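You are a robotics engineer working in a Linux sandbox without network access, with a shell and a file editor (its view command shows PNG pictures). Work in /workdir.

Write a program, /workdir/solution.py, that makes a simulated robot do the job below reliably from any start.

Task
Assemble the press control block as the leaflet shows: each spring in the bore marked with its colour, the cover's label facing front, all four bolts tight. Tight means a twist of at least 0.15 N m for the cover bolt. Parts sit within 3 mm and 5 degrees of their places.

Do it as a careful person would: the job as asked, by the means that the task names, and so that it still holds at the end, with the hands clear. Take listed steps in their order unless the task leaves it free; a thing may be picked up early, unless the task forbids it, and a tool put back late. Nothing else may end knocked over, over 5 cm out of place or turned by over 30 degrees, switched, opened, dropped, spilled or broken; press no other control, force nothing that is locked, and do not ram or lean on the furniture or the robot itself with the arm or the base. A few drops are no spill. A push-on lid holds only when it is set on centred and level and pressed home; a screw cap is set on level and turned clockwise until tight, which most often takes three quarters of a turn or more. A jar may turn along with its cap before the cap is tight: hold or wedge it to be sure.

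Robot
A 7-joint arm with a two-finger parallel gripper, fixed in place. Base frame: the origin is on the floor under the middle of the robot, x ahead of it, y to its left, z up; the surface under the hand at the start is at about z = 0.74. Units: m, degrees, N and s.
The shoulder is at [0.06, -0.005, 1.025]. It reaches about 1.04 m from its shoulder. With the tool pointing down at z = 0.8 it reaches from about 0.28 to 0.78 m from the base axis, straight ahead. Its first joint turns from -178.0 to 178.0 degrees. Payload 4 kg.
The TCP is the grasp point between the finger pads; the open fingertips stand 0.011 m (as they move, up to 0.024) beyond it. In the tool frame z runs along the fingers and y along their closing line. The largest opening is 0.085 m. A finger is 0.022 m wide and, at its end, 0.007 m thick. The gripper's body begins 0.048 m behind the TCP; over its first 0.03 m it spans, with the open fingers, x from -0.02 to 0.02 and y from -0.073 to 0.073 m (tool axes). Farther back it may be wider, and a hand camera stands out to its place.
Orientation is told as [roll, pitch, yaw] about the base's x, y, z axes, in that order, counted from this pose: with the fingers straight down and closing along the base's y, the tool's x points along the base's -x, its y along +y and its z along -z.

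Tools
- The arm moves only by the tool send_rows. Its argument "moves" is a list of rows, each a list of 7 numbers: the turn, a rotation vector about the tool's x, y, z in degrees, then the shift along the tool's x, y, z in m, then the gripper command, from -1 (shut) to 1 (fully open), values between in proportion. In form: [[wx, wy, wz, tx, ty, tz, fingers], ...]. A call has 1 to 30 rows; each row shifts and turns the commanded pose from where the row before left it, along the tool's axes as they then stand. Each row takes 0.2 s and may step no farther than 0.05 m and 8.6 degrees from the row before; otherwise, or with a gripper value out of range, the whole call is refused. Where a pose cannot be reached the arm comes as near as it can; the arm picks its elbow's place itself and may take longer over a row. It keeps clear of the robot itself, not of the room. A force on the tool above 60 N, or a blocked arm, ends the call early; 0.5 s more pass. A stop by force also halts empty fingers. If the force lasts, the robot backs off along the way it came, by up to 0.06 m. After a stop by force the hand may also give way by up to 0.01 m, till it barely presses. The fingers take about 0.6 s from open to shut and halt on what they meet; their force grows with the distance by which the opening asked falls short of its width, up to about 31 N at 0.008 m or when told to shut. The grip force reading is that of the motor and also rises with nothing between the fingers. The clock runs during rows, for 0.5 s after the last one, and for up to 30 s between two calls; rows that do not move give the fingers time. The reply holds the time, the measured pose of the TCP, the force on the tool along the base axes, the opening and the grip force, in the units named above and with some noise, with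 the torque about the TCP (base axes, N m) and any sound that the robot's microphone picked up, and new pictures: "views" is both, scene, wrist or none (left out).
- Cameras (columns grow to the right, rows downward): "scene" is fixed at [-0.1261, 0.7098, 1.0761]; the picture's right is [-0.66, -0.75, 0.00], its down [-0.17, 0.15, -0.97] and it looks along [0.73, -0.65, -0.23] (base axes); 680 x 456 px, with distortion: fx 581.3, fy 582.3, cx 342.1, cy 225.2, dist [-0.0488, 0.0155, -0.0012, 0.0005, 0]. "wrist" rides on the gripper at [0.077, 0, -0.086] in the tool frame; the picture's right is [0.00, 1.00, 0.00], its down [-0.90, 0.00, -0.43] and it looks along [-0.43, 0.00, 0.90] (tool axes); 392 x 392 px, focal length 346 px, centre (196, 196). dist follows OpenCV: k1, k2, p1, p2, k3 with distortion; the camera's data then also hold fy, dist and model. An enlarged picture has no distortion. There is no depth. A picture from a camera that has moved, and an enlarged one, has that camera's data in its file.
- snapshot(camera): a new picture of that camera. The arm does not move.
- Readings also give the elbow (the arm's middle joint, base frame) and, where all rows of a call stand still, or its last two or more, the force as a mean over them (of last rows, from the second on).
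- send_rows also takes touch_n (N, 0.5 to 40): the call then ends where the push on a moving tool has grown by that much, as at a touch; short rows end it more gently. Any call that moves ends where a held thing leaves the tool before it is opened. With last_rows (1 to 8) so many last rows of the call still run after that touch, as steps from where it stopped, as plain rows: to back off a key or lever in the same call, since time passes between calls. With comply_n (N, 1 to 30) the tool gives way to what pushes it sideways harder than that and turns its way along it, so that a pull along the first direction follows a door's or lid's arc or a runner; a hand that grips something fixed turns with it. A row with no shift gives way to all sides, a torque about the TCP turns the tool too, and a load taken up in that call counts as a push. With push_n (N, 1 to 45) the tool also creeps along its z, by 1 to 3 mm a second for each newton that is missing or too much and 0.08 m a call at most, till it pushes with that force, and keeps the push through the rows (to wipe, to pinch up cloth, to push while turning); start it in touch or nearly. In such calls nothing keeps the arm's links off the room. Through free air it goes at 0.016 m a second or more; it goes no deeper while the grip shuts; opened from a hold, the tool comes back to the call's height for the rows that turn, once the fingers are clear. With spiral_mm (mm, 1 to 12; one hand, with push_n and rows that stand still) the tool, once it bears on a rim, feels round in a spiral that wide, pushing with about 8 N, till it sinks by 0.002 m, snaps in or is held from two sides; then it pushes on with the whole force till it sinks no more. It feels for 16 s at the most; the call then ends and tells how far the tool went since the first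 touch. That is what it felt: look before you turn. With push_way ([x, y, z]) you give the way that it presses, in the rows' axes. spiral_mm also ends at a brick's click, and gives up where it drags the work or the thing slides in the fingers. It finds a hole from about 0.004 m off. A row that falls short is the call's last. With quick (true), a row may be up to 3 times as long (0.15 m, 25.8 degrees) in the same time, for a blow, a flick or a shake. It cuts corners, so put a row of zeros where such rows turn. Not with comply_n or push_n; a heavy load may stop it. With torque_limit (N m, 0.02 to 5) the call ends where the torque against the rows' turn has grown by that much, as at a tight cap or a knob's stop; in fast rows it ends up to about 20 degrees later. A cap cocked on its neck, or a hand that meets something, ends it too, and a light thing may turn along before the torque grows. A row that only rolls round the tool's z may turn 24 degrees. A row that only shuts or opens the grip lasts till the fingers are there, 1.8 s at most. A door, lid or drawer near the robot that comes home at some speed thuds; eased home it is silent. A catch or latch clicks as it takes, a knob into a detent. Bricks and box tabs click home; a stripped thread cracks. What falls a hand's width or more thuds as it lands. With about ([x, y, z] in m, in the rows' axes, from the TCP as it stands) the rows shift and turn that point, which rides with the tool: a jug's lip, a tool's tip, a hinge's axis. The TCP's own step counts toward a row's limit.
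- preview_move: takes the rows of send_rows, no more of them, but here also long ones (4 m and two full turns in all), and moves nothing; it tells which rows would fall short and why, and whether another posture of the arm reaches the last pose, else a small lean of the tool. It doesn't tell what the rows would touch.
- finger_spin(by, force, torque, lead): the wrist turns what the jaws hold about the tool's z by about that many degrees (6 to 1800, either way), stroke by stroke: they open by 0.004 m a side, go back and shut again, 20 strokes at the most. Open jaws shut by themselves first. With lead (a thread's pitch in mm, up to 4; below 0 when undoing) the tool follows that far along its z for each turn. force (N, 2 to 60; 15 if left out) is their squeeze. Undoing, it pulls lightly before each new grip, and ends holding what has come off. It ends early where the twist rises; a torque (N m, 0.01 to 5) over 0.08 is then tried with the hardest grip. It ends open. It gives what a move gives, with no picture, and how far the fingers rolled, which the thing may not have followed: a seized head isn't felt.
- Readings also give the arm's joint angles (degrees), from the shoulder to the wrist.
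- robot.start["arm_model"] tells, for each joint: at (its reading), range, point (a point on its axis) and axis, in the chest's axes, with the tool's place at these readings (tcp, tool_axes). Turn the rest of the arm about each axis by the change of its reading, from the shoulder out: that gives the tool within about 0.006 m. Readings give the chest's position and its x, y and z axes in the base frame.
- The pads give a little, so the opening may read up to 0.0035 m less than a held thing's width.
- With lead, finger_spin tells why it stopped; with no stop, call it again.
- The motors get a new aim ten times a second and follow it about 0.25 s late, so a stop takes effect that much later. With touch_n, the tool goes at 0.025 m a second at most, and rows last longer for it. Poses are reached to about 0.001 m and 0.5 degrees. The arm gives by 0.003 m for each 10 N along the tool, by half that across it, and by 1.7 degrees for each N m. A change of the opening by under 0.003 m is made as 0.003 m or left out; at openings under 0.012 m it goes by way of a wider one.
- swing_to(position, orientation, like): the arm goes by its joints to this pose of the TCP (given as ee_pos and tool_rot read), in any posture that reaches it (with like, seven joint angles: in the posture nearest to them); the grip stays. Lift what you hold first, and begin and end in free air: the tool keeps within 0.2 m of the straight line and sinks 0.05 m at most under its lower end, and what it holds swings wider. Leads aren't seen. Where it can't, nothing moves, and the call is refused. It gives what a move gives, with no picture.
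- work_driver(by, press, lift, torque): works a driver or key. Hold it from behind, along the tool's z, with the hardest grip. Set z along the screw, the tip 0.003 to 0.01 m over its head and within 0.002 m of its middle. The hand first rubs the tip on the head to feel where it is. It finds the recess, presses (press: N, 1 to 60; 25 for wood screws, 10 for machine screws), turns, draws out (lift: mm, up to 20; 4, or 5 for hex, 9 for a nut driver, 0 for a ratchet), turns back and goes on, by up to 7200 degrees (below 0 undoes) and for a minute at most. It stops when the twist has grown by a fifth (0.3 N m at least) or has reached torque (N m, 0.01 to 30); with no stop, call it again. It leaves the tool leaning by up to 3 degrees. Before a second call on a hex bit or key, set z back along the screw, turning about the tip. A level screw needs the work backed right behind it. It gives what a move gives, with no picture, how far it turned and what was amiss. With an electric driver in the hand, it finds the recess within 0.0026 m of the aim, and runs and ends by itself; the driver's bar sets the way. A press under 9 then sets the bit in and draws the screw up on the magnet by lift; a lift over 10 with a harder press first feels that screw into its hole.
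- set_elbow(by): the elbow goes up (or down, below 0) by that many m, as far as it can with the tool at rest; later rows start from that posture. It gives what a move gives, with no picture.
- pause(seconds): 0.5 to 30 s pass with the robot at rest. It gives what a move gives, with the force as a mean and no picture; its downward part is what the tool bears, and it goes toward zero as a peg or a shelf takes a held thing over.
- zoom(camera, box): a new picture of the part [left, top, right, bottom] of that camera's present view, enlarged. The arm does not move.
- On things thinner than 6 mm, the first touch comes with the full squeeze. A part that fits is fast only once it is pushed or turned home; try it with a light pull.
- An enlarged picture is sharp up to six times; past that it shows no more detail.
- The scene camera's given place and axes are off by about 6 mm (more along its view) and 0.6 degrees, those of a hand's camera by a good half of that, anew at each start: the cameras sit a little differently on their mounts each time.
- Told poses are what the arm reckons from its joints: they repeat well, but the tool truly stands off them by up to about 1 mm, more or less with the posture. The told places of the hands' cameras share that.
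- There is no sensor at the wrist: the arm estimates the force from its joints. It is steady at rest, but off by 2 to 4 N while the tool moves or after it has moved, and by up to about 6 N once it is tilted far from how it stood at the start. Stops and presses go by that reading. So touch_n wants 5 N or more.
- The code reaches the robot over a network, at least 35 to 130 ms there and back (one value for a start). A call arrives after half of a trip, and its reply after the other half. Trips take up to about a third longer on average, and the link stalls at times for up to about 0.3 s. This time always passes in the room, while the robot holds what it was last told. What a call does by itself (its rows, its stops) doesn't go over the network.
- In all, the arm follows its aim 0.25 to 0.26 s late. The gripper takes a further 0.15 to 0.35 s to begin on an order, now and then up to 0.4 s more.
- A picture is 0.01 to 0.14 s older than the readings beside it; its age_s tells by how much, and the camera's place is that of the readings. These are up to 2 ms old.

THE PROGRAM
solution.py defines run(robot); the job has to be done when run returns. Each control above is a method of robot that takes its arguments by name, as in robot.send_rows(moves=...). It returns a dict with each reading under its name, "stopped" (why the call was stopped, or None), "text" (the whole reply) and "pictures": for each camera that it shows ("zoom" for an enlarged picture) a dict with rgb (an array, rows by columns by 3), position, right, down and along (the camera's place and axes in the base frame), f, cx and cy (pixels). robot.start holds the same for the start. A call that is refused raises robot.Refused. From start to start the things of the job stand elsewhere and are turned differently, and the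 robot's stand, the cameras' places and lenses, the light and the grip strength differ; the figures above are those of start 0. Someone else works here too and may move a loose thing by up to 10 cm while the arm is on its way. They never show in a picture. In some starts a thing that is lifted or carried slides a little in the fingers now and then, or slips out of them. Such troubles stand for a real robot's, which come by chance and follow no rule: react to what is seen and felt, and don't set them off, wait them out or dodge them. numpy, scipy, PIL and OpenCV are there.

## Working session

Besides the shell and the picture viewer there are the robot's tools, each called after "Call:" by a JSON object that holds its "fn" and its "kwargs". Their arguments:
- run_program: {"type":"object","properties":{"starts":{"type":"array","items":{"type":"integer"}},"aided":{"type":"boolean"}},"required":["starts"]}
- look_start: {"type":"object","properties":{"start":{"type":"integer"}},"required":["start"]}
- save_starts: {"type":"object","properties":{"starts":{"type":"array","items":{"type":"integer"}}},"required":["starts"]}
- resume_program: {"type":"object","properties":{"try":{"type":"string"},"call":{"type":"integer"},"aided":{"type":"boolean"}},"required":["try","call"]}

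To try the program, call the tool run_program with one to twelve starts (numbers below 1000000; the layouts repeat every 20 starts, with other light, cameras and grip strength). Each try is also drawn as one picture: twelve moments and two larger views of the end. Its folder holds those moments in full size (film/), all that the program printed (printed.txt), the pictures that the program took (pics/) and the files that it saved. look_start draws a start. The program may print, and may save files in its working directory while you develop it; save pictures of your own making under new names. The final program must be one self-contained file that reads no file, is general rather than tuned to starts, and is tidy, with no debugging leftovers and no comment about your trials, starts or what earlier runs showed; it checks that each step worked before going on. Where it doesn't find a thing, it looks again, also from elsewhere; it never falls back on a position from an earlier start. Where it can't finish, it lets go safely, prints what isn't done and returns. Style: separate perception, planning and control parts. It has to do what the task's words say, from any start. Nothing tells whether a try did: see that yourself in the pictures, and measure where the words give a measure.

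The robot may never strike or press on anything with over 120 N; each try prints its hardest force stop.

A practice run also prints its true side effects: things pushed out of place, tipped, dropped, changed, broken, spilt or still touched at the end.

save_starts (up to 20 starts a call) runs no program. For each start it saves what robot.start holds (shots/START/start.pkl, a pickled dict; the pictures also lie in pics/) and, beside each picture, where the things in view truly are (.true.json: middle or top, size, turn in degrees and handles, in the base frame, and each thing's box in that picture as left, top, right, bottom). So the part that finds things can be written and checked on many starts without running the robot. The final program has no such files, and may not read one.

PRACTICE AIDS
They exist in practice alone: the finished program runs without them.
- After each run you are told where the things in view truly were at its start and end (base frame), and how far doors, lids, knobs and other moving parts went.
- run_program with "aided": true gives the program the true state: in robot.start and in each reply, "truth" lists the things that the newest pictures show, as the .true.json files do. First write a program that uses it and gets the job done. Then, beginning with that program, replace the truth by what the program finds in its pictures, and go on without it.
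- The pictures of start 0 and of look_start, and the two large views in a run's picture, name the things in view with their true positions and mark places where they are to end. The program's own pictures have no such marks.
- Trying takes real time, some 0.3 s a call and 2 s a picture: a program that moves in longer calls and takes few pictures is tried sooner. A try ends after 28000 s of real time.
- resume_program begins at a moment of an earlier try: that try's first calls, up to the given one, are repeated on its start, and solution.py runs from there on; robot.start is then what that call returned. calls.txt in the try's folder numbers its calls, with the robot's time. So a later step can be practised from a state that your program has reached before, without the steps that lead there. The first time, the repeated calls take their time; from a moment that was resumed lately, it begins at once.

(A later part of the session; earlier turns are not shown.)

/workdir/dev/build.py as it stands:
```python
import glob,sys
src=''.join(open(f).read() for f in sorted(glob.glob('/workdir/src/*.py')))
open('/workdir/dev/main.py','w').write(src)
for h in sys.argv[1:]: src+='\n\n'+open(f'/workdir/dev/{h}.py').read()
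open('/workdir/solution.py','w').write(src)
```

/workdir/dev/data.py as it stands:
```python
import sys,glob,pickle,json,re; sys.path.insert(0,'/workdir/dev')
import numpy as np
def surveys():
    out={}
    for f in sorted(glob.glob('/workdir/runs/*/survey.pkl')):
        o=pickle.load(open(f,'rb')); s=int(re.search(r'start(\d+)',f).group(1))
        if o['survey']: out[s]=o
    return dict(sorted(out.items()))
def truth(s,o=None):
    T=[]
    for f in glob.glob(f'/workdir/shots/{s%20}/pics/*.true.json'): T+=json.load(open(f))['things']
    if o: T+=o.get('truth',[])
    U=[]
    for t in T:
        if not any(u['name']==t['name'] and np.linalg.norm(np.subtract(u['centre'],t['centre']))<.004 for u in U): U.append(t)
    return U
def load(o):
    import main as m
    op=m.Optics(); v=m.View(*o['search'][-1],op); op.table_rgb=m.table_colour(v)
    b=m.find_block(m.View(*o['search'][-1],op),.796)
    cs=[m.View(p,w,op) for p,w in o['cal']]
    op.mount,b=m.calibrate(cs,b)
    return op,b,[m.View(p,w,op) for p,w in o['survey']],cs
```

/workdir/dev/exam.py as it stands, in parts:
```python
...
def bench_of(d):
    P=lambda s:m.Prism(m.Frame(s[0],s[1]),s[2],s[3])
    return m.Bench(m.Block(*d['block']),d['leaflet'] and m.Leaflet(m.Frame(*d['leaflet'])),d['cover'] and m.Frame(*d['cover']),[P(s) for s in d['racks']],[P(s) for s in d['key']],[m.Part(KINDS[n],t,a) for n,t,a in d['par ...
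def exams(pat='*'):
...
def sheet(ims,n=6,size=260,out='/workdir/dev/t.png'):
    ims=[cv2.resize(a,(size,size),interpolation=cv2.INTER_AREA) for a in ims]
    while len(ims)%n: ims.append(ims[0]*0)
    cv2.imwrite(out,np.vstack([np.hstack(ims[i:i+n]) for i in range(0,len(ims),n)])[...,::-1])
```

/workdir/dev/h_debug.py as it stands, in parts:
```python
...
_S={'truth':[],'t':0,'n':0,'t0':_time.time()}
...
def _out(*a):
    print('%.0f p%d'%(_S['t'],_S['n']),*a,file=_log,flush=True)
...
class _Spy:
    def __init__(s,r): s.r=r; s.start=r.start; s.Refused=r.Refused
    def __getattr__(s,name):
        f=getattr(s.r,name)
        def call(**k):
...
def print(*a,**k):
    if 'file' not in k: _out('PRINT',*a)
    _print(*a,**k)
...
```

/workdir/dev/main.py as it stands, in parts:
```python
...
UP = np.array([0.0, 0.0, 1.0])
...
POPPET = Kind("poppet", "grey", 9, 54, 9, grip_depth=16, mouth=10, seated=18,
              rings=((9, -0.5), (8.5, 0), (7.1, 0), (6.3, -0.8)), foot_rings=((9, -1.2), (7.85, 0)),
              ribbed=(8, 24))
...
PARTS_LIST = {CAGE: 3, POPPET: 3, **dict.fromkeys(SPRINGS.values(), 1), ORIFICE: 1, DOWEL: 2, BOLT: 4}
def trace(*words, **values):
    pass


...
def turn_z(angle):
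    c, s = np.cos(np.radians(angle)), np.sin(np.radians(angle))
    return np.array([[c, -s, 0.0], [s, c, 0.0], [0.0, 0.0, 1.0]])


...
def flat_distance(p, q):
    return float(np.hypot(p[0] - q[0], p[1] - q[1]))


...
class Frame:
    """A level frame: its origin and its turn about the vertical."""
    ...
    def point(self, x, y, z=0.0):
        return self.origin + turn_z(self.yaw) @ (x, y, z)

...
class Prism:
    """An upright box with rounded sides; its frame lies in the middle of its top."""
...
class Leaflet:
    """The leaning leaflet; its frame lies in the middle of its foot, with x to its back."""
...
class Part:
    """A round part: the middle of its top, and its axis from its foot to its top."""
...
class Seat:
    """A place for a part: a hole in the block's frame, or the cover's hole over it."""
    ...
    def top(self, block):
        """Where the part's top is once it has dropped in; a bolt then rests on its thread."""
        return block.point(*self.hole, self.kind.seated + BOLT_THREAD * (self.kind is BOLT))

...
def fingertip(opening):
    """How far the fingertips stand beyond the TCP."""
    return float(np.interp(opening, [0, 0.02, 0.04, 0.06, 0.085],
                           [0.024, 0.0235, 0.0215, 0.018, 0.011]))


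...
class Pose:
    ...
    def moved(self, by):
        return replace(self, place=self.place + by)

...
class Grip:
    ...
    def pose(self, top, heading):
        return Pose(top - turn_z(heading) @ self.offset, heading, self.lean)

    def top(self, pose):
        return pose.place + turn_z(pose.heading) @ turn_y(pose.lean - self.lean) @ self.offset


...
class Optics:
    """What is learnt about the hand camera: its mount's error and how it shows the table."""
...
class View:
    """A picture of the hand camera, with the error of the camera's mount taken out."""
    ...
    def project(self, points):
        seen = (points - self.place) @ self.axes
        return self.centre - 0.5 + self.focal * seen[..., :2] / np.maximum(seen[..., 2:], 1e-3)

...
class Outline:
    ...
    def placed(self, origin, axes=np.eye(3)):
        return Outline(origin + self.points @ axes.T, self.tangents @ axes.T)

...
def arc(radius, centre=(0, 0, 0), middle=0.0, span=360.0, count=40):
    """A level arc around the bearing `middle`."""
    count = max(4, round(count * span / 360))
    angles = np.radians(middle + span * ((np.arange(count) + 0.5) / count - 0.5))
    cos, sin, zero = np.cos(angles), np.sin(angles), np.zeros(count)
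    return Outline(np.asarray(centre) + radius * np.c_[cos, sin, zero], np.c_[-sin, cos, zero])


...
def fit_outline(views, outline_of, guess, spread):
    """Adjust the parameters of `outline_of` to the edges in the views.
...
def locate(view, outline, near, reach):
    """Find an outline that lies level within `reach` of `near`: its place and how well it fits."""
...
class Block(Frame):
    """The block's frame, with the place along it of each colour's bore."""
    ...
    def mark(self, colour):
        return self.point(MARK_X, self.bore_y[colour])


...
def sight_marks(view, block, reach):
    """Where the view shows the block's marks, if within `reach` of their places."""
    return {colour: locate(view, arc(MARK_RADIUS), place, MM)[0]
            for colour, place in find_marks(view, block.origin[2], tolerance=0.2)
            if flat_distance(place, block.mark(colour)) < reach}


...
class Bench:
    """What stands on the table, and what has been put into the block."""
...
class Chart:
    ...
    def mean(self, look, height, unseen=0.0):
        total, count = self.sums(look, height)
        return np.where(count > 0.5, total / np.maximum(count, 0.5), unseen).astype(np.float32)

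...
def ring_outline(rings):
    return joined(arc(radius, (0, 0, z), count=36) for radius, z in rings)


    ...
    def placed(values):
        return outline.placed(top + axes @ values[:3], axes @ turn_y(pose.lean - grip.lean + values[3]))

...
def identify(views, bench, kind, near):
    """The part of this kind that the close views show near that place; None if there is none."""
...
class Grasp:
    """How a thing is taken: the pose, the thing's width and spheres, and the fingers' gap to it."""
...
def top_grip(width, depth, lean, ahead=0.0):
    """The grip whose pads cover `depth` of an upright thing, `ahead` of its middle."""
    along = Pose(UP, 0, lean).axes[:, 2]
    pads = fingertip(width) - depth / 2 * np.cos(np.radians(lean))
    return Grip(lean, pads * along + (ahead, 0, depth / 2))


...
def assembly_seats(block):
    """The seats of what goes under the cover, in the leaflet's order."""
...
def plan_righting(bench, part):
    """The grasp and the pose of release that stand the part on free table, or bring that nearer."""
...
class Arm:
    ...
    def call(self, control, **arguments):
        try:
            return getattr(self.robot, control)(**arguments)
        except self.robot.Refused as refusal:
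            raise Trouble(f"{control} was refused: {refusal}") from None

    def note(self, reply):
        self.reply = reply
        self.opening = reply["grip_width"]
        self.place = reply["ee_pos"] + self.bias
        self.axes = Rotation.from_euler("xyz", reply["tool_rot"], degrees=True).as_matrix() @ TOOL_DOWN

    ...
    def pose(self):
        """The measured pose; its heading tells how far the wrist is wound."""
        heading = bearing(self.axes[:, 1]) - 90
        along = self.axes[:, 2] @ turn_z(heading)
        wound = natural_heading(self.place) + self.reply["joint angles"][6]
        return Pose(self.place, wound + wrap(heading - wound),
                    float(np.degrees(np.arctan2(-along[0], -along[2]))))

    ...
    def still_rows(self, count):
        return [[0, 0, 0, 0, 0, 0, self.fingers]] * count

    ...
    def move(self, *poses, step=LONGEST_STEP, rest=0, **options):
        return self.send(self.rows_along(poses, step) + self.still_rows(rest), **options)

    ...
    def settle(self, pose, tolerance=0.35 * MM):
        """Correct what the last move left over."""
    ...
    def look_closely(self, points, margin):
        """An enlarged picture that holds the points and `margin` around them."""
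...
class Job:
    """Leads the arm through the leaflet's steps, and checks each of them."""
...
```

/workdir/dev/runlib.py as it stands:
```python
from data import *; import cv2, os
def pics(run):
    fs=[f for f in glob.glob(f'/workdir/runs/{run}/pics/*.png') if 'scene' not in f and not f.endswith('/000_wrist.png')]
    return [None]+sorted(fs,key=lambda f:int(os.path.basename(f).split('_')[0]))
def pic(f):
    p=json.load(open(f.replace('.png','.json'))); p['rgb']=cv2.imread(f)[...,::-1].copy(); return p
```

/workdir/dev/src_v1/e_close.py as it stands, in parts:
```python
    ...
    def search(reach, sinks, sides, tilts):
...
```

View /workdir/dev/t.png

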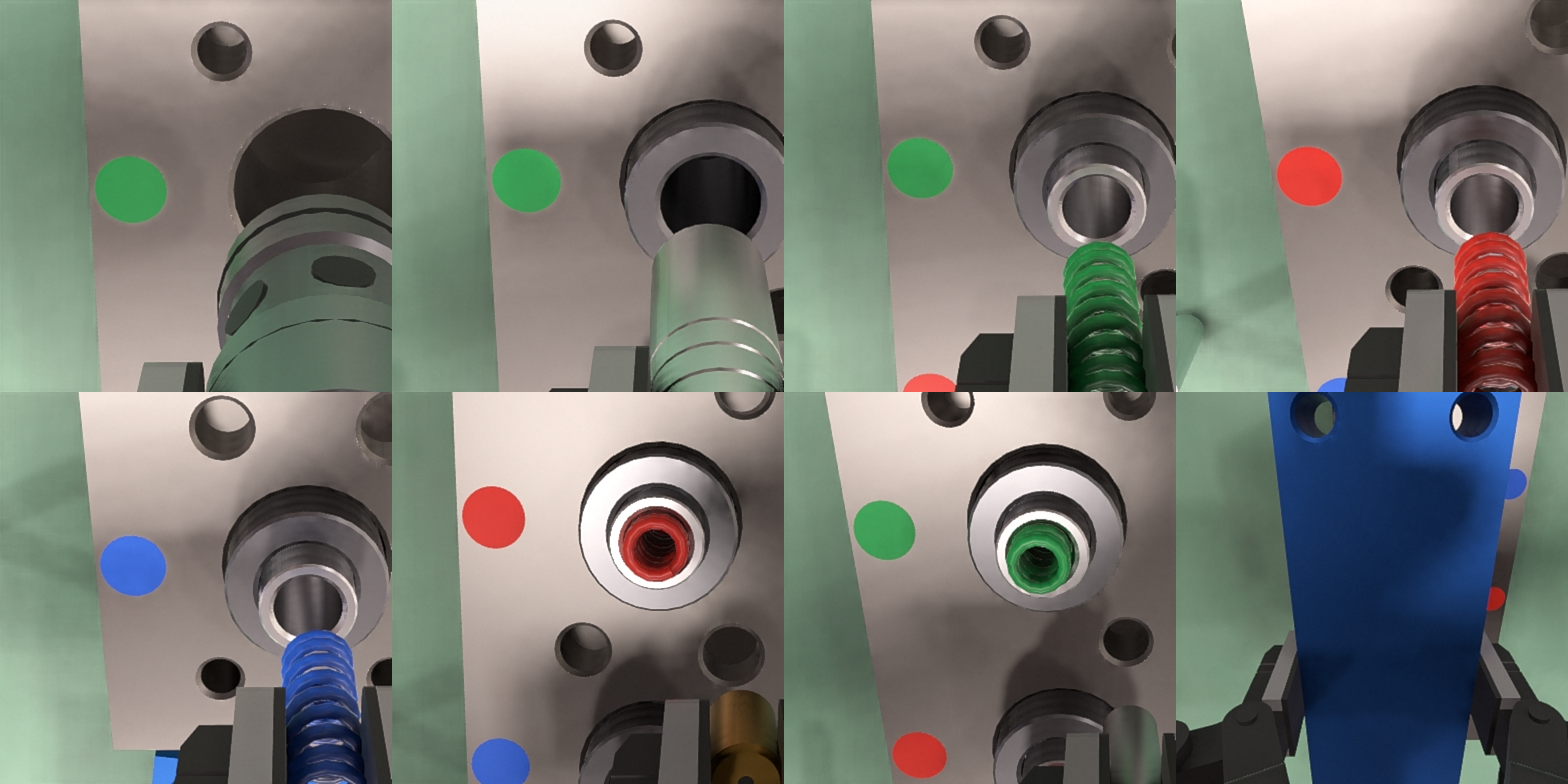

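```bash
cd /workdir; python3 dev/build.py h_debug; cd dev; cat > dbg1.py <<'E'
from runlib import *; from exam import *; import re
import main as m
MM=.001
ims=[]
for run in ('024_start14','024_start5'):
    e=pickle.load(open(f'/workdir/runs/{run}/exam.pkl','rb'))[0]; op=m.Optics(*e['optics']); B=bench_of(e['bench']); P=pics(run)
    L=open(f'/workdir/runs/{run}/trace.txt').read().split('\n')
    for i,l in enumerate(L):
        g=re.match(r'\d+ p(\d+) HAND (\w+ spring|poppet) top=(\[.*?\]) heading=(\S+) (.*)',l)
        if not g: continue
        K=KINDS[g[2]]; top=np.array(eval(g[3]))/1000; h=float(g[4]); v=m.View(pic(P[int(g[1])]),2*K.radius,op)
        b=B.block; col=min(m.COLOURS,key=lambda c:m.flat_distance(b.point(0,b.bore_y[c]),top))
        mk=m.sight_marks(v,b,.004)
        nominal=b.point(0,b.bore_y[col],K.mouth)+np.mean([p-b.mark(c) for c,p in mk.items()],axis=0)
        R=m.POPPET if 'spring' in K.name else m.CAGE
        mouth,sh=m.locate(v,m.ring_outline(R.rings),nominal,3*MM)
        val,sh3=m.fit_outline([v],lambda s:m.ring_outline(R.rings).placed(mouth+s),(0,0,0),(MM,MM,MM))
        foot0=top-m.UP*K.length
        ol=m.arc(K.radius,middle=h+180,span=170)
        foot,fs=m.locate(v,ol,foot0,3*MM)
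        T=m.turn_z(h)
        res=re.search(r'entry=(\S+)',L[i+2])
        print(run[4:],g[1],K.name,'ring-mark',np.round((mouth-nominal)@T/MM,2)[:2],'%.2f'%sh,'foot',np.round((foot-foot0)@T/MM,2)[:2],'%.2f'%fs,'miss',np.round((foot-foot0-mouth+nominal)@T/MM,2)[:2],'entry',res and res[1],g[5][:34])
        im=v.rgb.astype(np.uint8).copy()
        for p in v.project((m.ring_outline(R.rings).placed(mouth)+ol.placed(foot)).points): cv2.circle(im,tuple(np.round(p).astype(int).tolist()),1,(255,255,0),-1)
        c=np.round(v.project((mouth+foot)/2)).astype(int); im=np.pad(im,((100,100),(100,100),(0,0)))
        ims.append(im[c[1]:c[1]+200,c[0]:c[0]+200])
sheet(ims,n=6,size=260)
E
python3 dbg1.py
```

```text
start14 52 poppet ring-mark [-0.31  0.25] 0.58 foot [0.53 0.06] 0.89 miss [ 0.85 -0.19] entry 35.58 TRUE d=[-0.6, 0.1, 0.1] tilt=0 yaw
start14 55 poppet ring-mark [0.15 0.08] 0.60 foot [ 0.27 -0.12] 0.89 miss [ 0.12 -0.19] entry 32.27 TRUE d=[-0.6, 0.4, -0.6] tilt=1 ya
start14 58 poppet ring-mark [ 0.39 -0.64] 0.32 foot [0.01 2.19] 0.68 miss [-0.39  2.83] entry 31.37 TRUE d=[0.5, -0.0, -0.3] tilt=1 ya
start14 61 green spring ring-mark [-0.53  0.08] 0.76 foot [1.9  0.24] 0.89 miss [2.43 0.16] entry 0.18 TRUE d=[0.5, 0.3, -0.6] tilt=1 yaw
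start14 62 green spring ring-mark [-0.52  0.13] 0.81 foot [3.63 0.59] 0.84 miss [4.15 0.46] entry 0.27 TRUE d=[0.9, 0.3, -0.7] tilt=4 yaw
start14 63 green spring ring-mark [-0.53  0.14] 0.82 foot [2.07 2.48] 0.26 miss [2.59 2.34] entry 0.3 TRUE d=[2.1, 0.7, -0.0] tilt=6 yaw
start14 64 green spring ring-mark [-0.54  0.16] 0.81 foot [2.22 1.74] 0.21 miss [2.76 1.58] entry 1.64 TRUE d=[1.6, 0.5, -0.2] tilt=7 yaw
start14 65 green spring ring-mark [-0.5   0.16] 0.81 foot [2.88 0.71] 0.26 miss [3.38 0.55] entry 1.38 TRUE d=[3.3, -0.0, 1.1] tilt=15 ya
start14 66 green spring ring-mark [-0.46  0.21] 0.78 foot [ 1.35 -2.59] 0.11 miss [ 1.81 -2.8 ] entry 1.54 TRUE d=[4.5, 0.3, 1.7] tilt=22 yaw
start14 106 green spring ring-mark [-0.44  0.22] 0.83 foot [2.29 0.17] 0.95 miss [ 2.73 -0.05] entry 0.25 TRUE d=[0.4, 0.3, -0.2] tilt=179 y
start14 107 green spring ring-mark [-0.48  0.19] 0.78 foot [2.92 0.13] 0.95 miss [ 3.41 -0.06] entry 23.19 TRUE d=[0.4, -0.1, -0.1] tilt=179 
start14 110 red spring ring-mark [0.46 0.38] 0.66 foot [1.19 0.14] 0.95 miss [ 0.73 -0.23] entry 23.09 TRUE d=[0.2, 0.4, -0.1] tilt=1 yaw
start14 113 blue spring ring-mark [ 0.65 -0.03] 0.66 foot [1.12 0.25] 0.95 miss [0.48 0.29] entry 22.47 TRUE d=[-0.5, 0.1, -0.1] tilt=1 ya
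start5 32 poppet ring-mark [-0.1   0.35] 0.63 foot [0.02 0.08] 0.89 miss [ 0.12 -0.27] entry 36.22 TRUE d=[-0.9, 0.3, 0.5] tilt=0 yaw
start5 35 poppet ring-mark [-0.16 -0.13] 0.61 foot [ 0.59 -0.05] 0.84 miss [0.74 0.08] entry 32.13 TRUE d=[0.7, 0.8, -1.0] tilt=1 yaw
start5 38 poppet ring-mark [0.44 2.99] 0.25 foot [ 0.77 -0.32] 0.63 miss [ 0.32 -3.32] entry 31.2 TRUE d=[-1.7, 1.2, 0.1] tilt=1 yaw
start5 65 green spring ring-mark [0.38 0.23] 0.75 foot [ 1.38 -0.02] 0.89 miss [ 1.   -0.25] entry 23.27 TRUE d=[0.5, 0.3, 0.3] tilt=180 ya
start5 68 red spring ring-mark [-0.27  0.04] 0.76 foot [0.87 0.05] 0.89 miss [1.14 0.02] entry 23.18 TRUE d=[-0.1, 0.4, 0.0] tilt=1 yaw
start5 71 blue spring ring-mark [-0.3  -0.59] 0.73 foot [1.04 0.17] 0.95 miss [1.34 0.76] entry 22.22 TRUE d=[0.1, 0.8, 0.3] tilt=1 yaw=
```

View /workdir/dev/t.png

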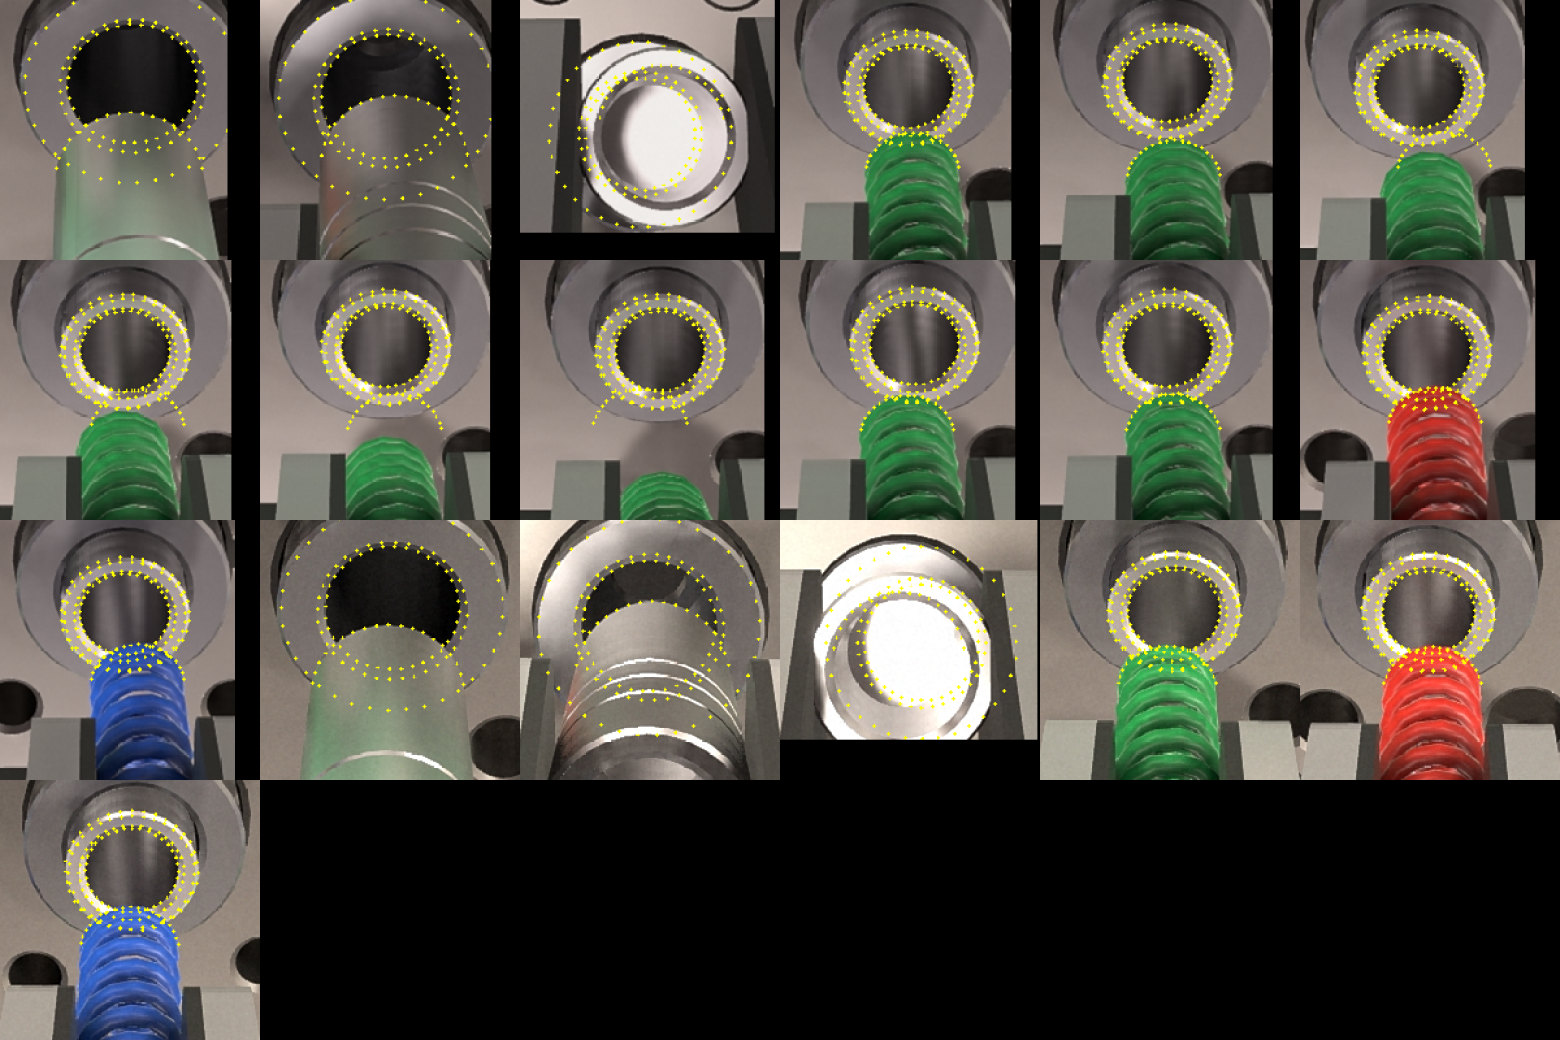

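```bash
cd /workdir; grep -n "^ *28[6-9]\|^ *29[0-3]" runs/024_start14/calls.txt | cut -c1-160
cat > dev/embed.py <<'E'
"""python3 embed.py RUN [exam index] -> dev/h_state.py with STATE literal"""
import sys,pickle,base64,zlib
e=pickle.load(open(f'/workdir/runs/{sys.argv[1]}/exam.pkl','rb'))[int(sys.argv[2])]
s=base64.b64encode(zlib.compress(pickle.dumps(dict(optics=e['optics'],bench=e['bench'])))).decode()
open('/workdir/dev/h_state.py','w').write(f'''
import base64 as _b64, zlib as _z
STATE=_pk.loads(_z.decompress(_b64.b64decode("{s}")))
KINDS={{k.name:k for k in PARTS_LIST}}
def bench_of(d):
    P=lambda s:Prism(Frame(s[0],s[1]),s[2],s[3])
    return Bench(Block(*d['block']),d['leaflet'] and Leaflet(Frame(*d['leaflet'])),d['cover'] and Frame(*d['cover']),[P(s) for s in d['racks']],[P(s) for s in d['key']],[Part(KINDS[n],t,a) for n,t,a in d['parts']],d['free'],[Seat(KINDS[n],h,'') for n,h in d['filled']],d['covered'])
''')
E
python3 dev/embed.py 024_start14 0
cat > dev/h_spiral.py <<'E'
def _run(robot):
    job=Job(robot); arm=job.arm
    arm.optics=Optics(*STATE['optics']); job.bench=bench_of(STATE['bench']); b=job.bench.block
    arm.fingers=-1
    v=arm.look(); arm.bias=v.tool_place-np.array(arm.reply['ee_pos']); arm.note(arm.reply)
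    seat=assembly_seats(b)[6]; K=seat.kind
    grip=top_grip(.012,.013,0); h=arm.pose.heading; T=turn_z(h)
    job.held=Grasp(arm.pose,.012,np.zeros((1,4)),grip=grip)
    def look():
        hover=grip.pose(seat.hover(b),h); arm.move(hover,rest=1); arm.settle(hover)
        m0=b.point(*seat.hole,K.mouth); top=grip.top(arm.pose)
        v=arm.look_closely([m0,top],.01)
        mouth,sh=locate(v,ring_outline(POPPET.rings),m0,3*MM)
        f0=top-UP*K.length; foot,fs=locate(v,arc(K.radius,middle=h+180,span=170),f0+T@(2*MM,0,0),4*MM)
        tp,ts=locate(v,ring_outline(K.rings),top,3*MM)
        trace('HAND',K.name,top=top*1000,heading=h,mouth=(mouth-m0)@T/MM,foot=(foot-f0)@T/MM,tp=(tp-top)@T/MM,sh=[sh,fs,ts])
        return mouth,(foot-f0)-T@(1.1*MM,0,0)
    entering=b.origin[2]+K.mouth+K.length
    for off,spiral in [((0,0),0),((.7,0),0),((-.7,0),0),((0,.8),0),((-1.2,0),0),((1.2,0),0),((0,-1.3),0),((-1.8,0),1),((0,2),1),((1.8,0),1),((-2.8,0),1),((2,-2),1)]:
        mouth,err=look()
        xy=(mouth-err+T@(*off,0)*MM)[:2]
        arm.move(grip.pose(np.r_[xy,entering+.004],h),rest=1); arm.settle(grip.pose(np.r_[xy,entering+.004],h),.25*MM)
        t0=_S['t']
        hit=arm.move(grip.pose(np.r_[xy,entering-.006],h),step=1.2*MM,touch_n=6)
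        trace('touch',off,hit,entry=(entering-grip.top(arm.pose)[2])/MM,force=arm.reply['ft_force'],dt=_S['t']-t0)
        if hit: _out(arm.reply['text'][:500])
        if hit and spiral:
            t0=_S['t']
            arm.note(arm.call('send_rows',moves=arm.still_rows(5),push_n=8,spiral_mm=3.5))
            trace('spiral',arm.reply['stopped'],entry=(entering-grip.top(arm.pose)[2])/MM,d=(grip.top(arm.pose)-np.r_[xy,0])@T/MM,force=arm.reply['ft_force'],dt=_S['t']-t0)
            _out(arm.reply['text'][:700])
        arm.move(arm.pose.moved(UP*(entering+.01-grip.top(arm.pose)[2])))
    look()
E
python3 dev/build.py h_debug h_state h_spiral; python3 -c "import solution"
```

```text
286:286 372.8 s send_rows
287:287 374.6 s send_rows
288:288 375.4 s send_rows
289:289 376.4 s send_rows
290:290 376.5 s zoom
291:291 377.5 s send_rows
292:292 378.4 s send_rows
293:293 379.4 s send_rows
```

```bash
cd /workdir; awk '$2>336 && $2<347' runs/024_start14/calls.txt; head -12 runs/024_start14/calls.txt; cat runs/024_start14/pics/290_zoom.json | head -c 600
```

```text
249 336.8 s send_rows
250 338.0 s send_rows
251 341.0 s send_rows
252 342.0 s send_rows
253 342.1 s zoom
254 343.1 s send_rows
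255 344.1 s send_rows
256 345.6 s send_rows
257 346.6 s send_rows
1 1.3 s send_rows
2 2.4 s send_rows
3 8.2 s send_rows
4 8.3 s snapshot
5 11.7 s send_rows
6 11.8 s snapshot
7 13.6 s send_rows
8 13.7 s snapshot
9 15.2 s send_rows
10 15.3 s snapshot
11 17.1 s send_rows
12 17.2 s snapshot
{"position": [0.5773, 0.2815, 0.966], "right": [0.9996, 0.0282, 0.001], "down": [0.0249, -0.9005, 0.4341], "along": [0.0132, -0.4339, -0.9008], "f": 945.2, "cx": 284.5, "cy": 198.3, "age_s": 0.032}
```

Call:
{"fn": "resume_program", "kwargs": {"try": "024_start14", "call": 252, "aided": true}}

```text
start 14: the program ran to its end; ended at 344 s after 3 calls; force stops 0; side effects: lg spring0 is still touched; picture: runs/025_start14/film.png
truly, at the start (base frame, m): valve cage middle [0.689, 0.15, 0.767], turned -140.0 degrees; hollow poppet middle [0.745, 0.555, 0.767], turned 119.0 degrees; green poppet spring middle [0.605, 0.335, 0.766], turned -90.0 degrees; valve cage middle [0.545, 0.541, 0.767], turned 156.0 degrees; hollow poppet middle [0.67, 0.427, 0.767], turned -101.0 degrees; red poppet spring middle [0.605, 0.427, 0.766], turned -90.0 degrees; valve cage middle [0.68, 0.26, 0.767], turned -45.0 degrees; hollow poppet middle [0.398, 0.411, 0.767], turned -83.0 degrees; blue poppet spring middle [0.605, 0.381, 0.766], turned -90.0 degrees; dowel pin middle [0.679, -0.059, 0.755], turned -163.0 degrees; dowel pin middle [0.492, 0.08, 0.755], turned -35.0 degrees; brass orifice middle [0.44, 0.091, 0.752], turned 110.0 degrees; blue control cover middle [0.558, -0.064, 0.756], turned -98.0 degrees; cover bolt middle [0.625, -0.16, 0.771], turned -90.0 degrees; cover bolt middle [0.625, -0.202, 0.771], turned -90.0 degrees; cover bolt middle [0.625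, -0.244, 0.771], turned -90.0 degrees
truly, at the end (base frame, m): valve cage middle [0.58, 0.15, 0.779], turned -71.0 degrees; hollow poppet middle [0.58, 0.093, 0.787], turned 163.0 degrees; green poppet spring middle [0.579, 0.204, 0.851], turned -30.0 degrees; valve cage middle [0.58, 0.093, 0.779], turned -166.0 degrees; hollow poppet middle [0.58, 0.149, 0.787], turned -51.0 degrees; red poppet spring middle [0.605, 0.427, 0.766], turned -90.0 degrees; valve cage middle [0.58, 0.206, 0.779], turned 20.0 degrees; hollow poppet middle [0.58, 0.206, 0.787], turned -41.0 degrees; blue poppet spring middle [0.605, 0.381, 0.766], turned -90.0 degrees; dowel pin middle [0.679, -0.059, 0.755], turned -163.0 degrees; dowel pin middle [0.492, 0.08, 0.755], turned -35.0 degrees; brass orifice middle [0.44, 0.091, 0.752], turned 110.0 degrees; blue control cover middle [0.558, -0.064, 0.756], turned -98.0 degrees; cover bolt middle [0.625, -0.16, 0.771], turned -90.0 degrees; cover bolt middle [0.625, -0.202, 0.771], turned -90.0 degrees; cover bolt middle [0.625, -0.244, 0.771], turned -90.0 degrees
Traceback (most recent call last):
  File "solution.py", line 2366, in run
    try: _run(_Spy(robot))
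         ~~~~^^^^^^^^^^^^^
  File "solution.py", line 2399, in _run
    mouth,err=look()
              ~~~~^^
  File "solution.py", line 2391, in look
    v=arm.look_closely([m0,top],.01)
  File "solution.py", line 1855, in look_closely
    camera = self.robot.start["pictures"]["wrist"]
             ~~~~~~~~~~~~~~~~~~~~~~~~~~~~^^^^^^^^^
KeyError: 'wrist'

sim 344 real 342 pics 1
```

```bash
cd /workdir; python3 - <<'E'
s=open('dev/h_debug.py').read()
s=s.replace("def __init__(s,r): s.r=r; s.start=r.start; s.Refused=r.Refused","""def __init__(s,r):
        s.r=r; s.start=dict(r.start); s.Refused=r.Refused
        if 'wrist' not in s.start.get('pictures',{}): s.start['pictures']=r.snapshot(camera='wrist')['pictures']""")
open('dev/h_debug.py','w').write(s)
E
python3 dev/build.py h_debug h_state h_spiral; python3 -c "import solution"
```

```text
(no output)
```

Call:
{"fn": "resume_program", "kwargs": {"try": "024_start14", "call": 252, "aided": true}}

```text
start 14: the program ran to its end; ended at 497 s after 133 calls; force stops 0; side effects: lg spring0 is still touched; picture: runs/026_start14/film.png
truly, at the start (base frame, m): valve cage middle [0.689, 0.15, 0.767], turned -140.0 degrees; hollow poppet middle [0.745, 0.555, 0.767], turned 119.0 degrees; green poppet spring middle [0.605, 0.335, 0.766], turned -90.0 degrees; valve cage middle [0.545, 0.541, 0.767], turned 156.0 degrees; hollow poppet middle [0.67, 0.427, 0.767], turned -101.0 degrees; red poppet spring middle [0.605, 0.427, 0.766], turned -90.0 degrees; valve cage middle [0.68, 0.26, 0.767], turned -45.0 degrees; hollow poppet middle [0.398, 0.411, 0.767], turned -83.0 degrees; blue poppet spring middle [0.605, 0.381, 0.766], turned -90.0 degrees; dowel pin middle [0.679, -0.059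, 0.755], turned -163.0 degrees; dowel pin middle [0.492, 0.08, 0.755], turned -35.0 degrees; brass orifice middle [0.44, 0.091, 0.752], turned 110.0 degrees; blue control cover middle [0.558, -0.064, 0.756], turned -98.0 degrees; cover bolt middle [0.625, -0.16, 0.771], turned -90.0 degrees; cover bolt middle [0.625, -0.202, 0.771], turned -90.0 degrees; cover bolt middle [0.625, -0.244, 0.771], turned -90.0 degrees
truly, at the end (base frame, m): valve cage middle [0.58, 0.15, 0.779], turned -71.0 degrees; hollow poppet middle [0.58, 0.093, 0.787], turned 163.0 degrees; green poppet spring middle [0.58, 0.204, 0.854], turned -42.0 degrees; valve cage middle [0.58, 0.093, 0.779], turned -166.0 degrees; hollow poppet middle [0.58, 0.149, 0.787], turned -51.0 degrees; red poppet spring middle [0.605, 0.427, 0.766], turned -90.0 degrees; valve cage middle [0.58, 0.206, 0.779], turned 19.0 degrees; hollow poppet middle [0.58, 0.206, 0.787], turned -44.0 degrees; blue poppet spring middle [0.605, 0.381, 0.766], turned -90.0 degrees; dowel pin middle [0.679, -0.059, 0.755], turned -163.0 degrees; dowel pin middle [0.492, 0.08, 0.755], turned -35.0 degrees; brass orifice middle [0.44, 0.091, 0.752], turned 110.0 degrees; blue control cover middle [0.558, -0.064, 0.756], turned -98.0 degrees; cover bolt middle [0.625, -0.16, 0.771], turned -90.0 degrees; cover bolt middle [0.625, -0.202, 0.771], turned -90.0 degrees; cover bolt middle [0.625, -0.244, 0.771], turned -90.0 degrees
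sim 497 real 238 pics 14
```

```bash
cd /workdir; cut -c1-720 runs/026_start14/trace.txt
```

```text
344 p2 HAND green spring top=[579.46, 204.84, 870.43] heading=271.6 mouth=[-0.83, 0.59, 0.0] foot=[1.89, 0.09, 0.0] tp=[-0.67, 0.18, 0.0] sh=[0.7, 0.89, 0.53] TRUE d=[0.8, -0.5, -0.4] tilt=1 yaw=-30.0
351 p2 touch (0, 0) False entry=5.44 force=[0.9, -0.5, 0.4] dt=2.4 
355 p3 HAND green spring top=[579.6, 205.14, 870.28] heading=271.6 mouth=[-0.73, 0.73, 0.0] foot=[1.48, 0.18, 0.0] tp=[-0.82, 0.5, 0.0] sh=[0.64, 0.95, 0.57] TRUE d=[0.2, 0.4, -1.3] tilt=1 yaw=-30.0
362 p3 touch (0.7, 0) False entry=6.63 force=[1.5, 0.5, -0.5] dt=2.3 
366 p4 HAND green spring top=[580.44, 204.96, 869.78] heading=271.6 mouth=[-0.77, 0.6, 0.0] foot=[1.88, 0.29, 0.0] tp=[-0.85, 0.07, 0.0] sh=[0.69, 1.0, 0.54] TRUE d=[1.0, 0.5, -0.8] tilt=1 yaw=-30.0
371 p4 touch (-0.7, 0) False entry=5.67 force=[-0.6, -0.9, -0.1] dt=2.4 
376 p5 HAND green spring top=[579.29, 205.3, 869.55] heading=271.6 mouth=[-1.07, 0.6, 0.0] foot=[1.34, 0.43, 0.0] tp=[-1.4, 0.4, 0.0] sh=[0.63, 0.95, 0.57] TRUE d=[0.3, 0.7, -0.5] tilt=1 yaw=-30.0
382 p5 touch (0, 0.8) False entry=7.05 force=[1.3, 1.2, -1.4] dt=2.4 
387 p6 HAND green spring top=[579.58, 204.68, 869.97] heading=271.6 mouth=[-0.68, 0.55, 0.0] foot=[1.59, 0.1, 0.0] tp=[-1.09, 0.22, 0.0] sh=[0.62, 1.0, 0.51] TRUE d=[0.7, 0.4, -1.0] tilt=1 yaw=-30.0
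393 p6 touch (-1.2, 0) False entry=6.06 force=[-0.5, 2.7, 1.0] dt=2.5 
398 p7 HAND green spring top=[579.24, 205.19, 870.66] heading=271.6 mouth=[-0.72, 0.63, 0.0] foot=[1.51, 0.52, 0.0] tp=[-0.86, 0.45, 0.0] sh=[0.66, 1.0, 0.53] TRUE d=[0.2, 0.8, -0.7] tilt=1 yaw=-30.0
404 p7 touch (1.2, 0) True entry=-0.06 force=[1.4, 1.3, 0.1] dt=1.9 
404 p7 time: 404.1
ee_pos: [0.5799, 0.2053, 0.8627]
tool_rot: [0.0, -0.1, -88.4]
ft_force: [1.4, 1.3, 0.1]
wrist_torque: [-0.22, 0.23, 0.11]
grip_width: 0.012
gripper_force: 34.8
joint angles: [29.7, 43.6, 15.1, 77.5, -11.7, 60.5, 78.8]
elbow: [0.3159, 0.1391, 1.329]
joints allow a turn about the tool's z of: [290.0, -140.0]
chest position: [-0.0001, 0.0, 1.025]
chest axes: [[1.0, 0.0, 0.0], [0.0, 1.0, 0.0], [0.0, 0.0, 1.0]]
stopped in row 7: the force on the tool changed by as much as was asked; the c
409 p8 HAND green spring top=[579.29, 205.01, 871.28] heading=271.6 mouth=[-0.74, 0.77, 0.0] foot=[1.72, 0.67, 0.0] tp=[-0.89, 0.65, 0.0] sh=[0.63, 1.0, 0.54] TRUE d=[1.0, 0.7, -1.3] tilt=1 yaw=-30.0
413 p8 touch (0, -1.3) False entry=6.57 force=[2.3, -0.6, 0.1] dt=2.4 
418 p9 HAND green spring top=[579.58, 204.65, 870.34] heading=271.6 mouth=[-0.5, 0.5, 0.0] foot=[1.51, 0.18, 0.0] tp=[-0.89, 0.24, 0.0] sh=[0.67, 0.89, 0.5] TRUE d=[0.7, 0.4, -0.3] tilt=1 yaw=-30.0
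424 p9 touch (-1.8, 0) False entry=5.58 force=[2.2, -0.7, 0.1] dt=2.4 
429 p10 HAND green spring top=[580.16, 204.77, 869.84] heading=271.6 mouth=[-0.63, 0.86, 0.0] foot=[1.56, 0.64, 0.0] tp=[-1.05, 0.75, 0.0] sh=[0.67, 0.84, 0.56] TRUE d=[0.8, -0.2, -0.8] tilt=1 yaw=-31.0
434 p10 touch (0, 2) False entry=5.2 force=[1.5, 0.9, 1.4] dt=2.4 
438 p11 HAND green spring top=[579.61, 204.48, 870.31] heading=271.6 mouth=[-0.29, 0.93, 0.0] foot=[1.56, 0.48, 0.0] tp=[-1.03, 0.65, 0.0] sh=[0.66, 0.95, 0.54] TRUE d=[0.5, 0.4, -1.3] tilt=1 yaw=-31.0
445 p11 touch (1.8, 0) True entry=-0.58 force=[0.6, -0.2, 0.1] dt=2.5 
445 p11 time: 444.9
ee_pos: [0.5802, 0.204, 0.8633]
tool_rot: [0.1, 0.3, -88.4]
ft_force: [0.6, -0.2, 0.1]
wrist_torque: [0.01, -0.01, 0.16]
grip_width: 0.012
gripper_force: 34.5
joint angles: [28.7, 43.2, 13.7, 78.0, -11.1, 59.9, 78.6]
elbow: [0.3157, 0.1341, 1.3301]
joints allow a turn about the tool's z of: [290.0, -140.0]
chest position: [-0.0001, 0.0, 1.025]
chest axes: [[1.0, 0.0, 0.0], [0.0, 1.0, 0.0], [0.0, 0.0, 1.0]]
stopped in row 9: the force on the tool changed by as much as was asked; the c
454 p11 spiral None entry=1.52 d=[5.71, 6.13, 850.69] force=[2.4, 1.2, 5.0] dt=9.5 
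454 p11 time: 454.4
ee_pos: [0.5861, 0.1987, 0.8612]
tool_rot: [0.7, 0.3, -88.4]
ft_force: [2.4, 1.2, 5.0]
mean force: [0.11, 0.51, 6.61]
wrist_torque: [0.01, 0.14, 0.0]
grip_width: 0.0115
gripper_force: 34.4
joint angles: [27.6, 43.4, 12.9, 77.9, -10.5, 59.1, 78.7]
elbow: [0.32, 0.129, 1.3289]
joints allow a turn about the tool's z of: [290.0, -140.0]
the tool went since the first touch: [0.0054, -0.0055, -0.002]
chest position: [-0.0002, 0.0, 1.025]
chest axes: [[1.0, 0.0, 0.0001], [0.0, 1.0, 0.0], [-0.0001, 0.0, 1.0]]
458 p12 HAND green spring top=[579.43, 204.72, 870.19] heading=271.6 mouth=[-0.45, 0.59, 0.0] foot=[3.02, -0.06, 0.0] tp=[0.21, 0.3, 0.0] sh=[0.69, 1.0, 0.57] TRUE d=[0.7, -0.5, 0.8] tilt=1 yaw=-39.0
465 p12 touch (-2.8, 0) True entry=1.51 force=[1.6, 1.4, 0.8] dt=2.4 
465 p12 time: 464.6
ee_pos: [0.5808, 0.2114, 0.8613]
tool_rot: [0.0, 0.0, -87.9]
ft_force: [1.6, 1.4, 0.8]
wrist_torque: [-0.21, 0.28, 0.1]
grip_width: 0.0115
gripper_force: 34.8
joint angles: [28.6, 43.8, 12.3, 76.9, -9.7, 60.3, 77.2]
elbow: [0.3191, 0.1349, 1.3272]
joints allow a turn about the tool's z of: [290.0, -140.0]
chest position: [-0.0001, 0.0, 1.025]
chest axes: [[1.0, 0.0, 0.0], [0.0, 1.0, 0.0], [0.0, 0.0, 1.0]]
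stopped in row 9: the force on the tool changed by as much as was asked; the co
476 p12 STOP send_rows stopped in row 5: it sank and bears again, or is held from two sides; the commanded pose is now the measured one [0.5797, 0.2058, 0.838] 0.0115
476 p12 spiral stopped in row 5: it sank and bears again, or is held from two sides; the commanded pose is now the measured one entry=24.81 d=[4.72, -0.35, 827.41] force=[0.6, -1.0, 0.5] dt=11.6 
476 p12 time: 476.2
ee_pos: [0.5797, 0.2058, 0.838]
tool_rot: [0.0, 0.0, -88.0]
ft_force: [0.6, -1.0, 0.5]
mean force: [1.06, 1.11, 5.98]
wrist_torque: [0.06, 0.1, 0.0]
grip_width: 0.0115
gripper_force: 35.3
joint angles: [27.4, 45.1, 10.9, 79.1, -9.2, 56.7, 77.4]
elbow: [0.3281, 0.133, 1.3211]
joints allow a turn about the tool's z of: [290.0, -140.0]
the tool went since the first touch: [-0.0014, -0.0057, -0.023]
chest position: [-0.0001, 0.0, 1.025]
chest axes: [[1.0, 0.0, 0.0], [0.0, 1.0, 0.0], [0.0, 0.0, 1.0]]
stopped in row 5: it sank and bears again, or is held from two sides; the commanded pose is now the measured one
481 p13 HAND green spring top=[579.86, 203.7, 870.21] heading=271.6 mouth=[-0.27, 0.53, 0.0] foot=[2.17, 0.72, 0.0] tp=[0.88, 0.42, 0.0] sh=[0.7, 1.0, 0.58] TRUE d=[0.7, 0.1, 1.8] tilt=2 yaw=-42.0
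488 p13 touch (2, -2) True entry=2.22 force=[0.1, 0.6, 0.9] dt=2.6 
488 p13 time: 487.9
ee_pos: [0.5776, 0.2042, 0.8606]
tool_rot: [0.0, 0.0, -88.5]
ft_force: [0.1, 0.6, 0.9]
wrist_torque: [-0.15, 0.07, 0.19]
grip_width: 0.0115
gripper_force: 34.5
joint angles: [27.2, 43.1, 10.5, 78.3, -8.3, 59.4, 76.3]
elbow: [0.3191, 0.1271, 1.331]
joints allow a turn about the tool's z of: [290.0, -140.0]
chest position: [-0.0001, 0.0, 1.025]
chest axes: [[1.0, 0.0, 0.0], [0.0, 1.0, 0.0], [0.0, 0.0, 1.0]]
stopped in row 9: the force on the tool changed by as much as was asked; the co
493 p13 STOP send_rows stopped in row 5: it sank and bears again, or is held from two sides; the commanded pose is now the measured one [0.5793, 0.2049, 0.8382] 0.0115
493 p13 spiral stopped in row 5: it sank and bears again, or is held from two sides; the commanded pose is now the measured one entry=24.61 d=[-0.46, 2.13, 827.6] force=[1.9, 1.5, 1.6] dt=4.8 
493 p13 time: 492.7
ee_pos: [0.5793, 0.2049, 0.8382]
tool_rot: [0.5, 1.0, -88.4]
ft_force: [1.9, 1.5, 1.6]
mean force: [0.75, 0.41, 4.73]
wrist_torque: [-0.25, 0.34, 0.09]
grip_width: 0.0115
gripper_force: 34.5
joint angles: [26.2, 44.4, 9.3, 80.3, -8.9, 55.2, 77.1]
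elbow: [0.3282, 0.1251, 1.3241]
joints allow a turn about the tool's z of: [290.0, -140.0]
the tool went since the first touch: [0.0018, 0.0008, -0.0224]
chest position: [-0.0001, 0.0, 1.025]
chest axes: [[1.0, 0.0, 0.0], [0.0, 1.0, 0.0], [0.0, 0.0, 1.0]]
stopped in row 5: it sank and bears again, or is held from two sides; the commanded pose is now the measured one
497 p14 HAND green spring top=[579.72, 204.11, 870.4] heading=271.6 mouth=[-0.36, 0.24, 0.0] foot=[2.57, 0.11, 0.0] tp=[1.5, -0.01, 0.0] sh=[0.67, 1.0, 0.43] TRUE d=[0.1, 0.3, 2.6] tilt=2 yaw=-42.0
```

```bash
cd /workdir
awk '$1>447 && $1<462' runs/024_start14/joints.txt | cut -c1-130;  awk '$1>512 && $1<526' runs/024_start14/joints.txt | cut -c1-130; cd dev; python3 - <<'E'
from exam import *
for e in exams('024_start14'):
    if e['kind']!='green spring': continue
    p=m.identify(e['V'],e['B'],e['K'],e['near'])
    if p.tilt==0: continue
    g,d=m.plan_righting(e['B'],p)
    print(e['id'],e['t'],np.round(p.middle*1000,1),'grasp',np.round(g.pose.place*1000,1),g.pose.lean,'in tool',np.round(g.held_spheres*1000,1).tolist(),'tip',m.fingertip(.012))
E
```

```text
452.7 send_rows [0.6483, 0.3925, 0.8203] [44.1, 73.7, 55.7, 28.1, -52.3, 89.6, 10.2]
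453.7 send_rows [0.6484, 0.3926, 0.7935] [44.6, 75.2, 54.9, 30.3, -52.3, 86.6, 10.7]
455.4 send_rows [0.6487, 0.3922, 0.7683] [44.9, 76.7, 54.1, 31.8, -52.3, 84.0, 11.3]
456.7 send_rows [0.6485, 0.3925, 0.7682] [45.0, 76.7, 54.0, 31.8, -52.3, 84.0, 11.8]
457.9 send_rows [0.6485, 0.3925, 0.7681] [45.0, 76.7, 54.0, 31.8, -52.3, 84.0, 11.8]
459.7 send_rows [0.5758, 0.3437, 0.9407] [55.5, 55.8, 61.0, 55.0, -46.7, 89.5, 21.7]
461.4 send_rows [0.5177, 0.3056, 1.1007] [58.2, 41.8, 64.9, 50.8, -38.7, 104.1, 19.6]
516.9 send_rows [0.7288, 0.4467, 0.792] [51.9, 68.8, 46.6, 57.5, -61.0, 42.2, 28.6]
517.9 send_rows [0.729, 0.4464, 0.7923] [51.8, 68.7, 46.5, 57.6, -61.0, 42.1, 28.7]
518.9 send_rows [0.7288, 0.4452, 0.7913] [51.5, 68.8, 46.3, 57.3, -61.0, 42.6, 28.7]
519.9 send_rows [0.7289, 0.4464, 0.7922] [51.8, 68.7, 46.5, 57.6, -60.9, 42.0, 28.7]
521.4 send_rows [0.7294, 0.4463, 0.768] [51.3, 70.5, 44.9, 57.7, -61.7, 39.8, 29.7]
522.6 send_rows [0.7294, 0.4463, 0.7681] [51.3, 70.5, 44.9, 57.7, -61.7, 39.8, 29.7]
525.3 send_rows [0.4864, 0.3507, 0.8398] [94.2, 61.9, 73.9, 100.8, -52.4, 42.5, -21.6]
024_start14:2 446.8 [654.4 395.3 746.2] grasp [648.4 391.7 768.4] 0 in tool [[-6.0, -0.0, 22.2, 6.0], [2.7, 0.0, 22.2, 6.0], [11.3, -0.0, 22.2, 6.0], [20.0, 0.0, 22.2, 6.0]] tip 0.0237
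024_start14:3 511.9 [733.  448.  746.2] grasp [728.9 445.4 768.2] 30 in tool [[4.4, -0.0, 28.0, 6.0], [-3.1, -0.0, 23.7, 6.0], [-10.6, -0.0, 19.3, 6.0], [-18.1, -0.0, 15.0, 6.0]] tip 0.0237
024_start14:4 544.5 [488.9 348.7 746.2] grasp [492.  348.1 767. ] -20 in tool [[16.4, -0.0, 16.1, 6.0], [8.3, -0.0, 19.1, 6.0], [0.1, -0.0, 22.1, 6.0], [-8.0, -0.0, 25.0, 6.0]] tip 0.0237
```

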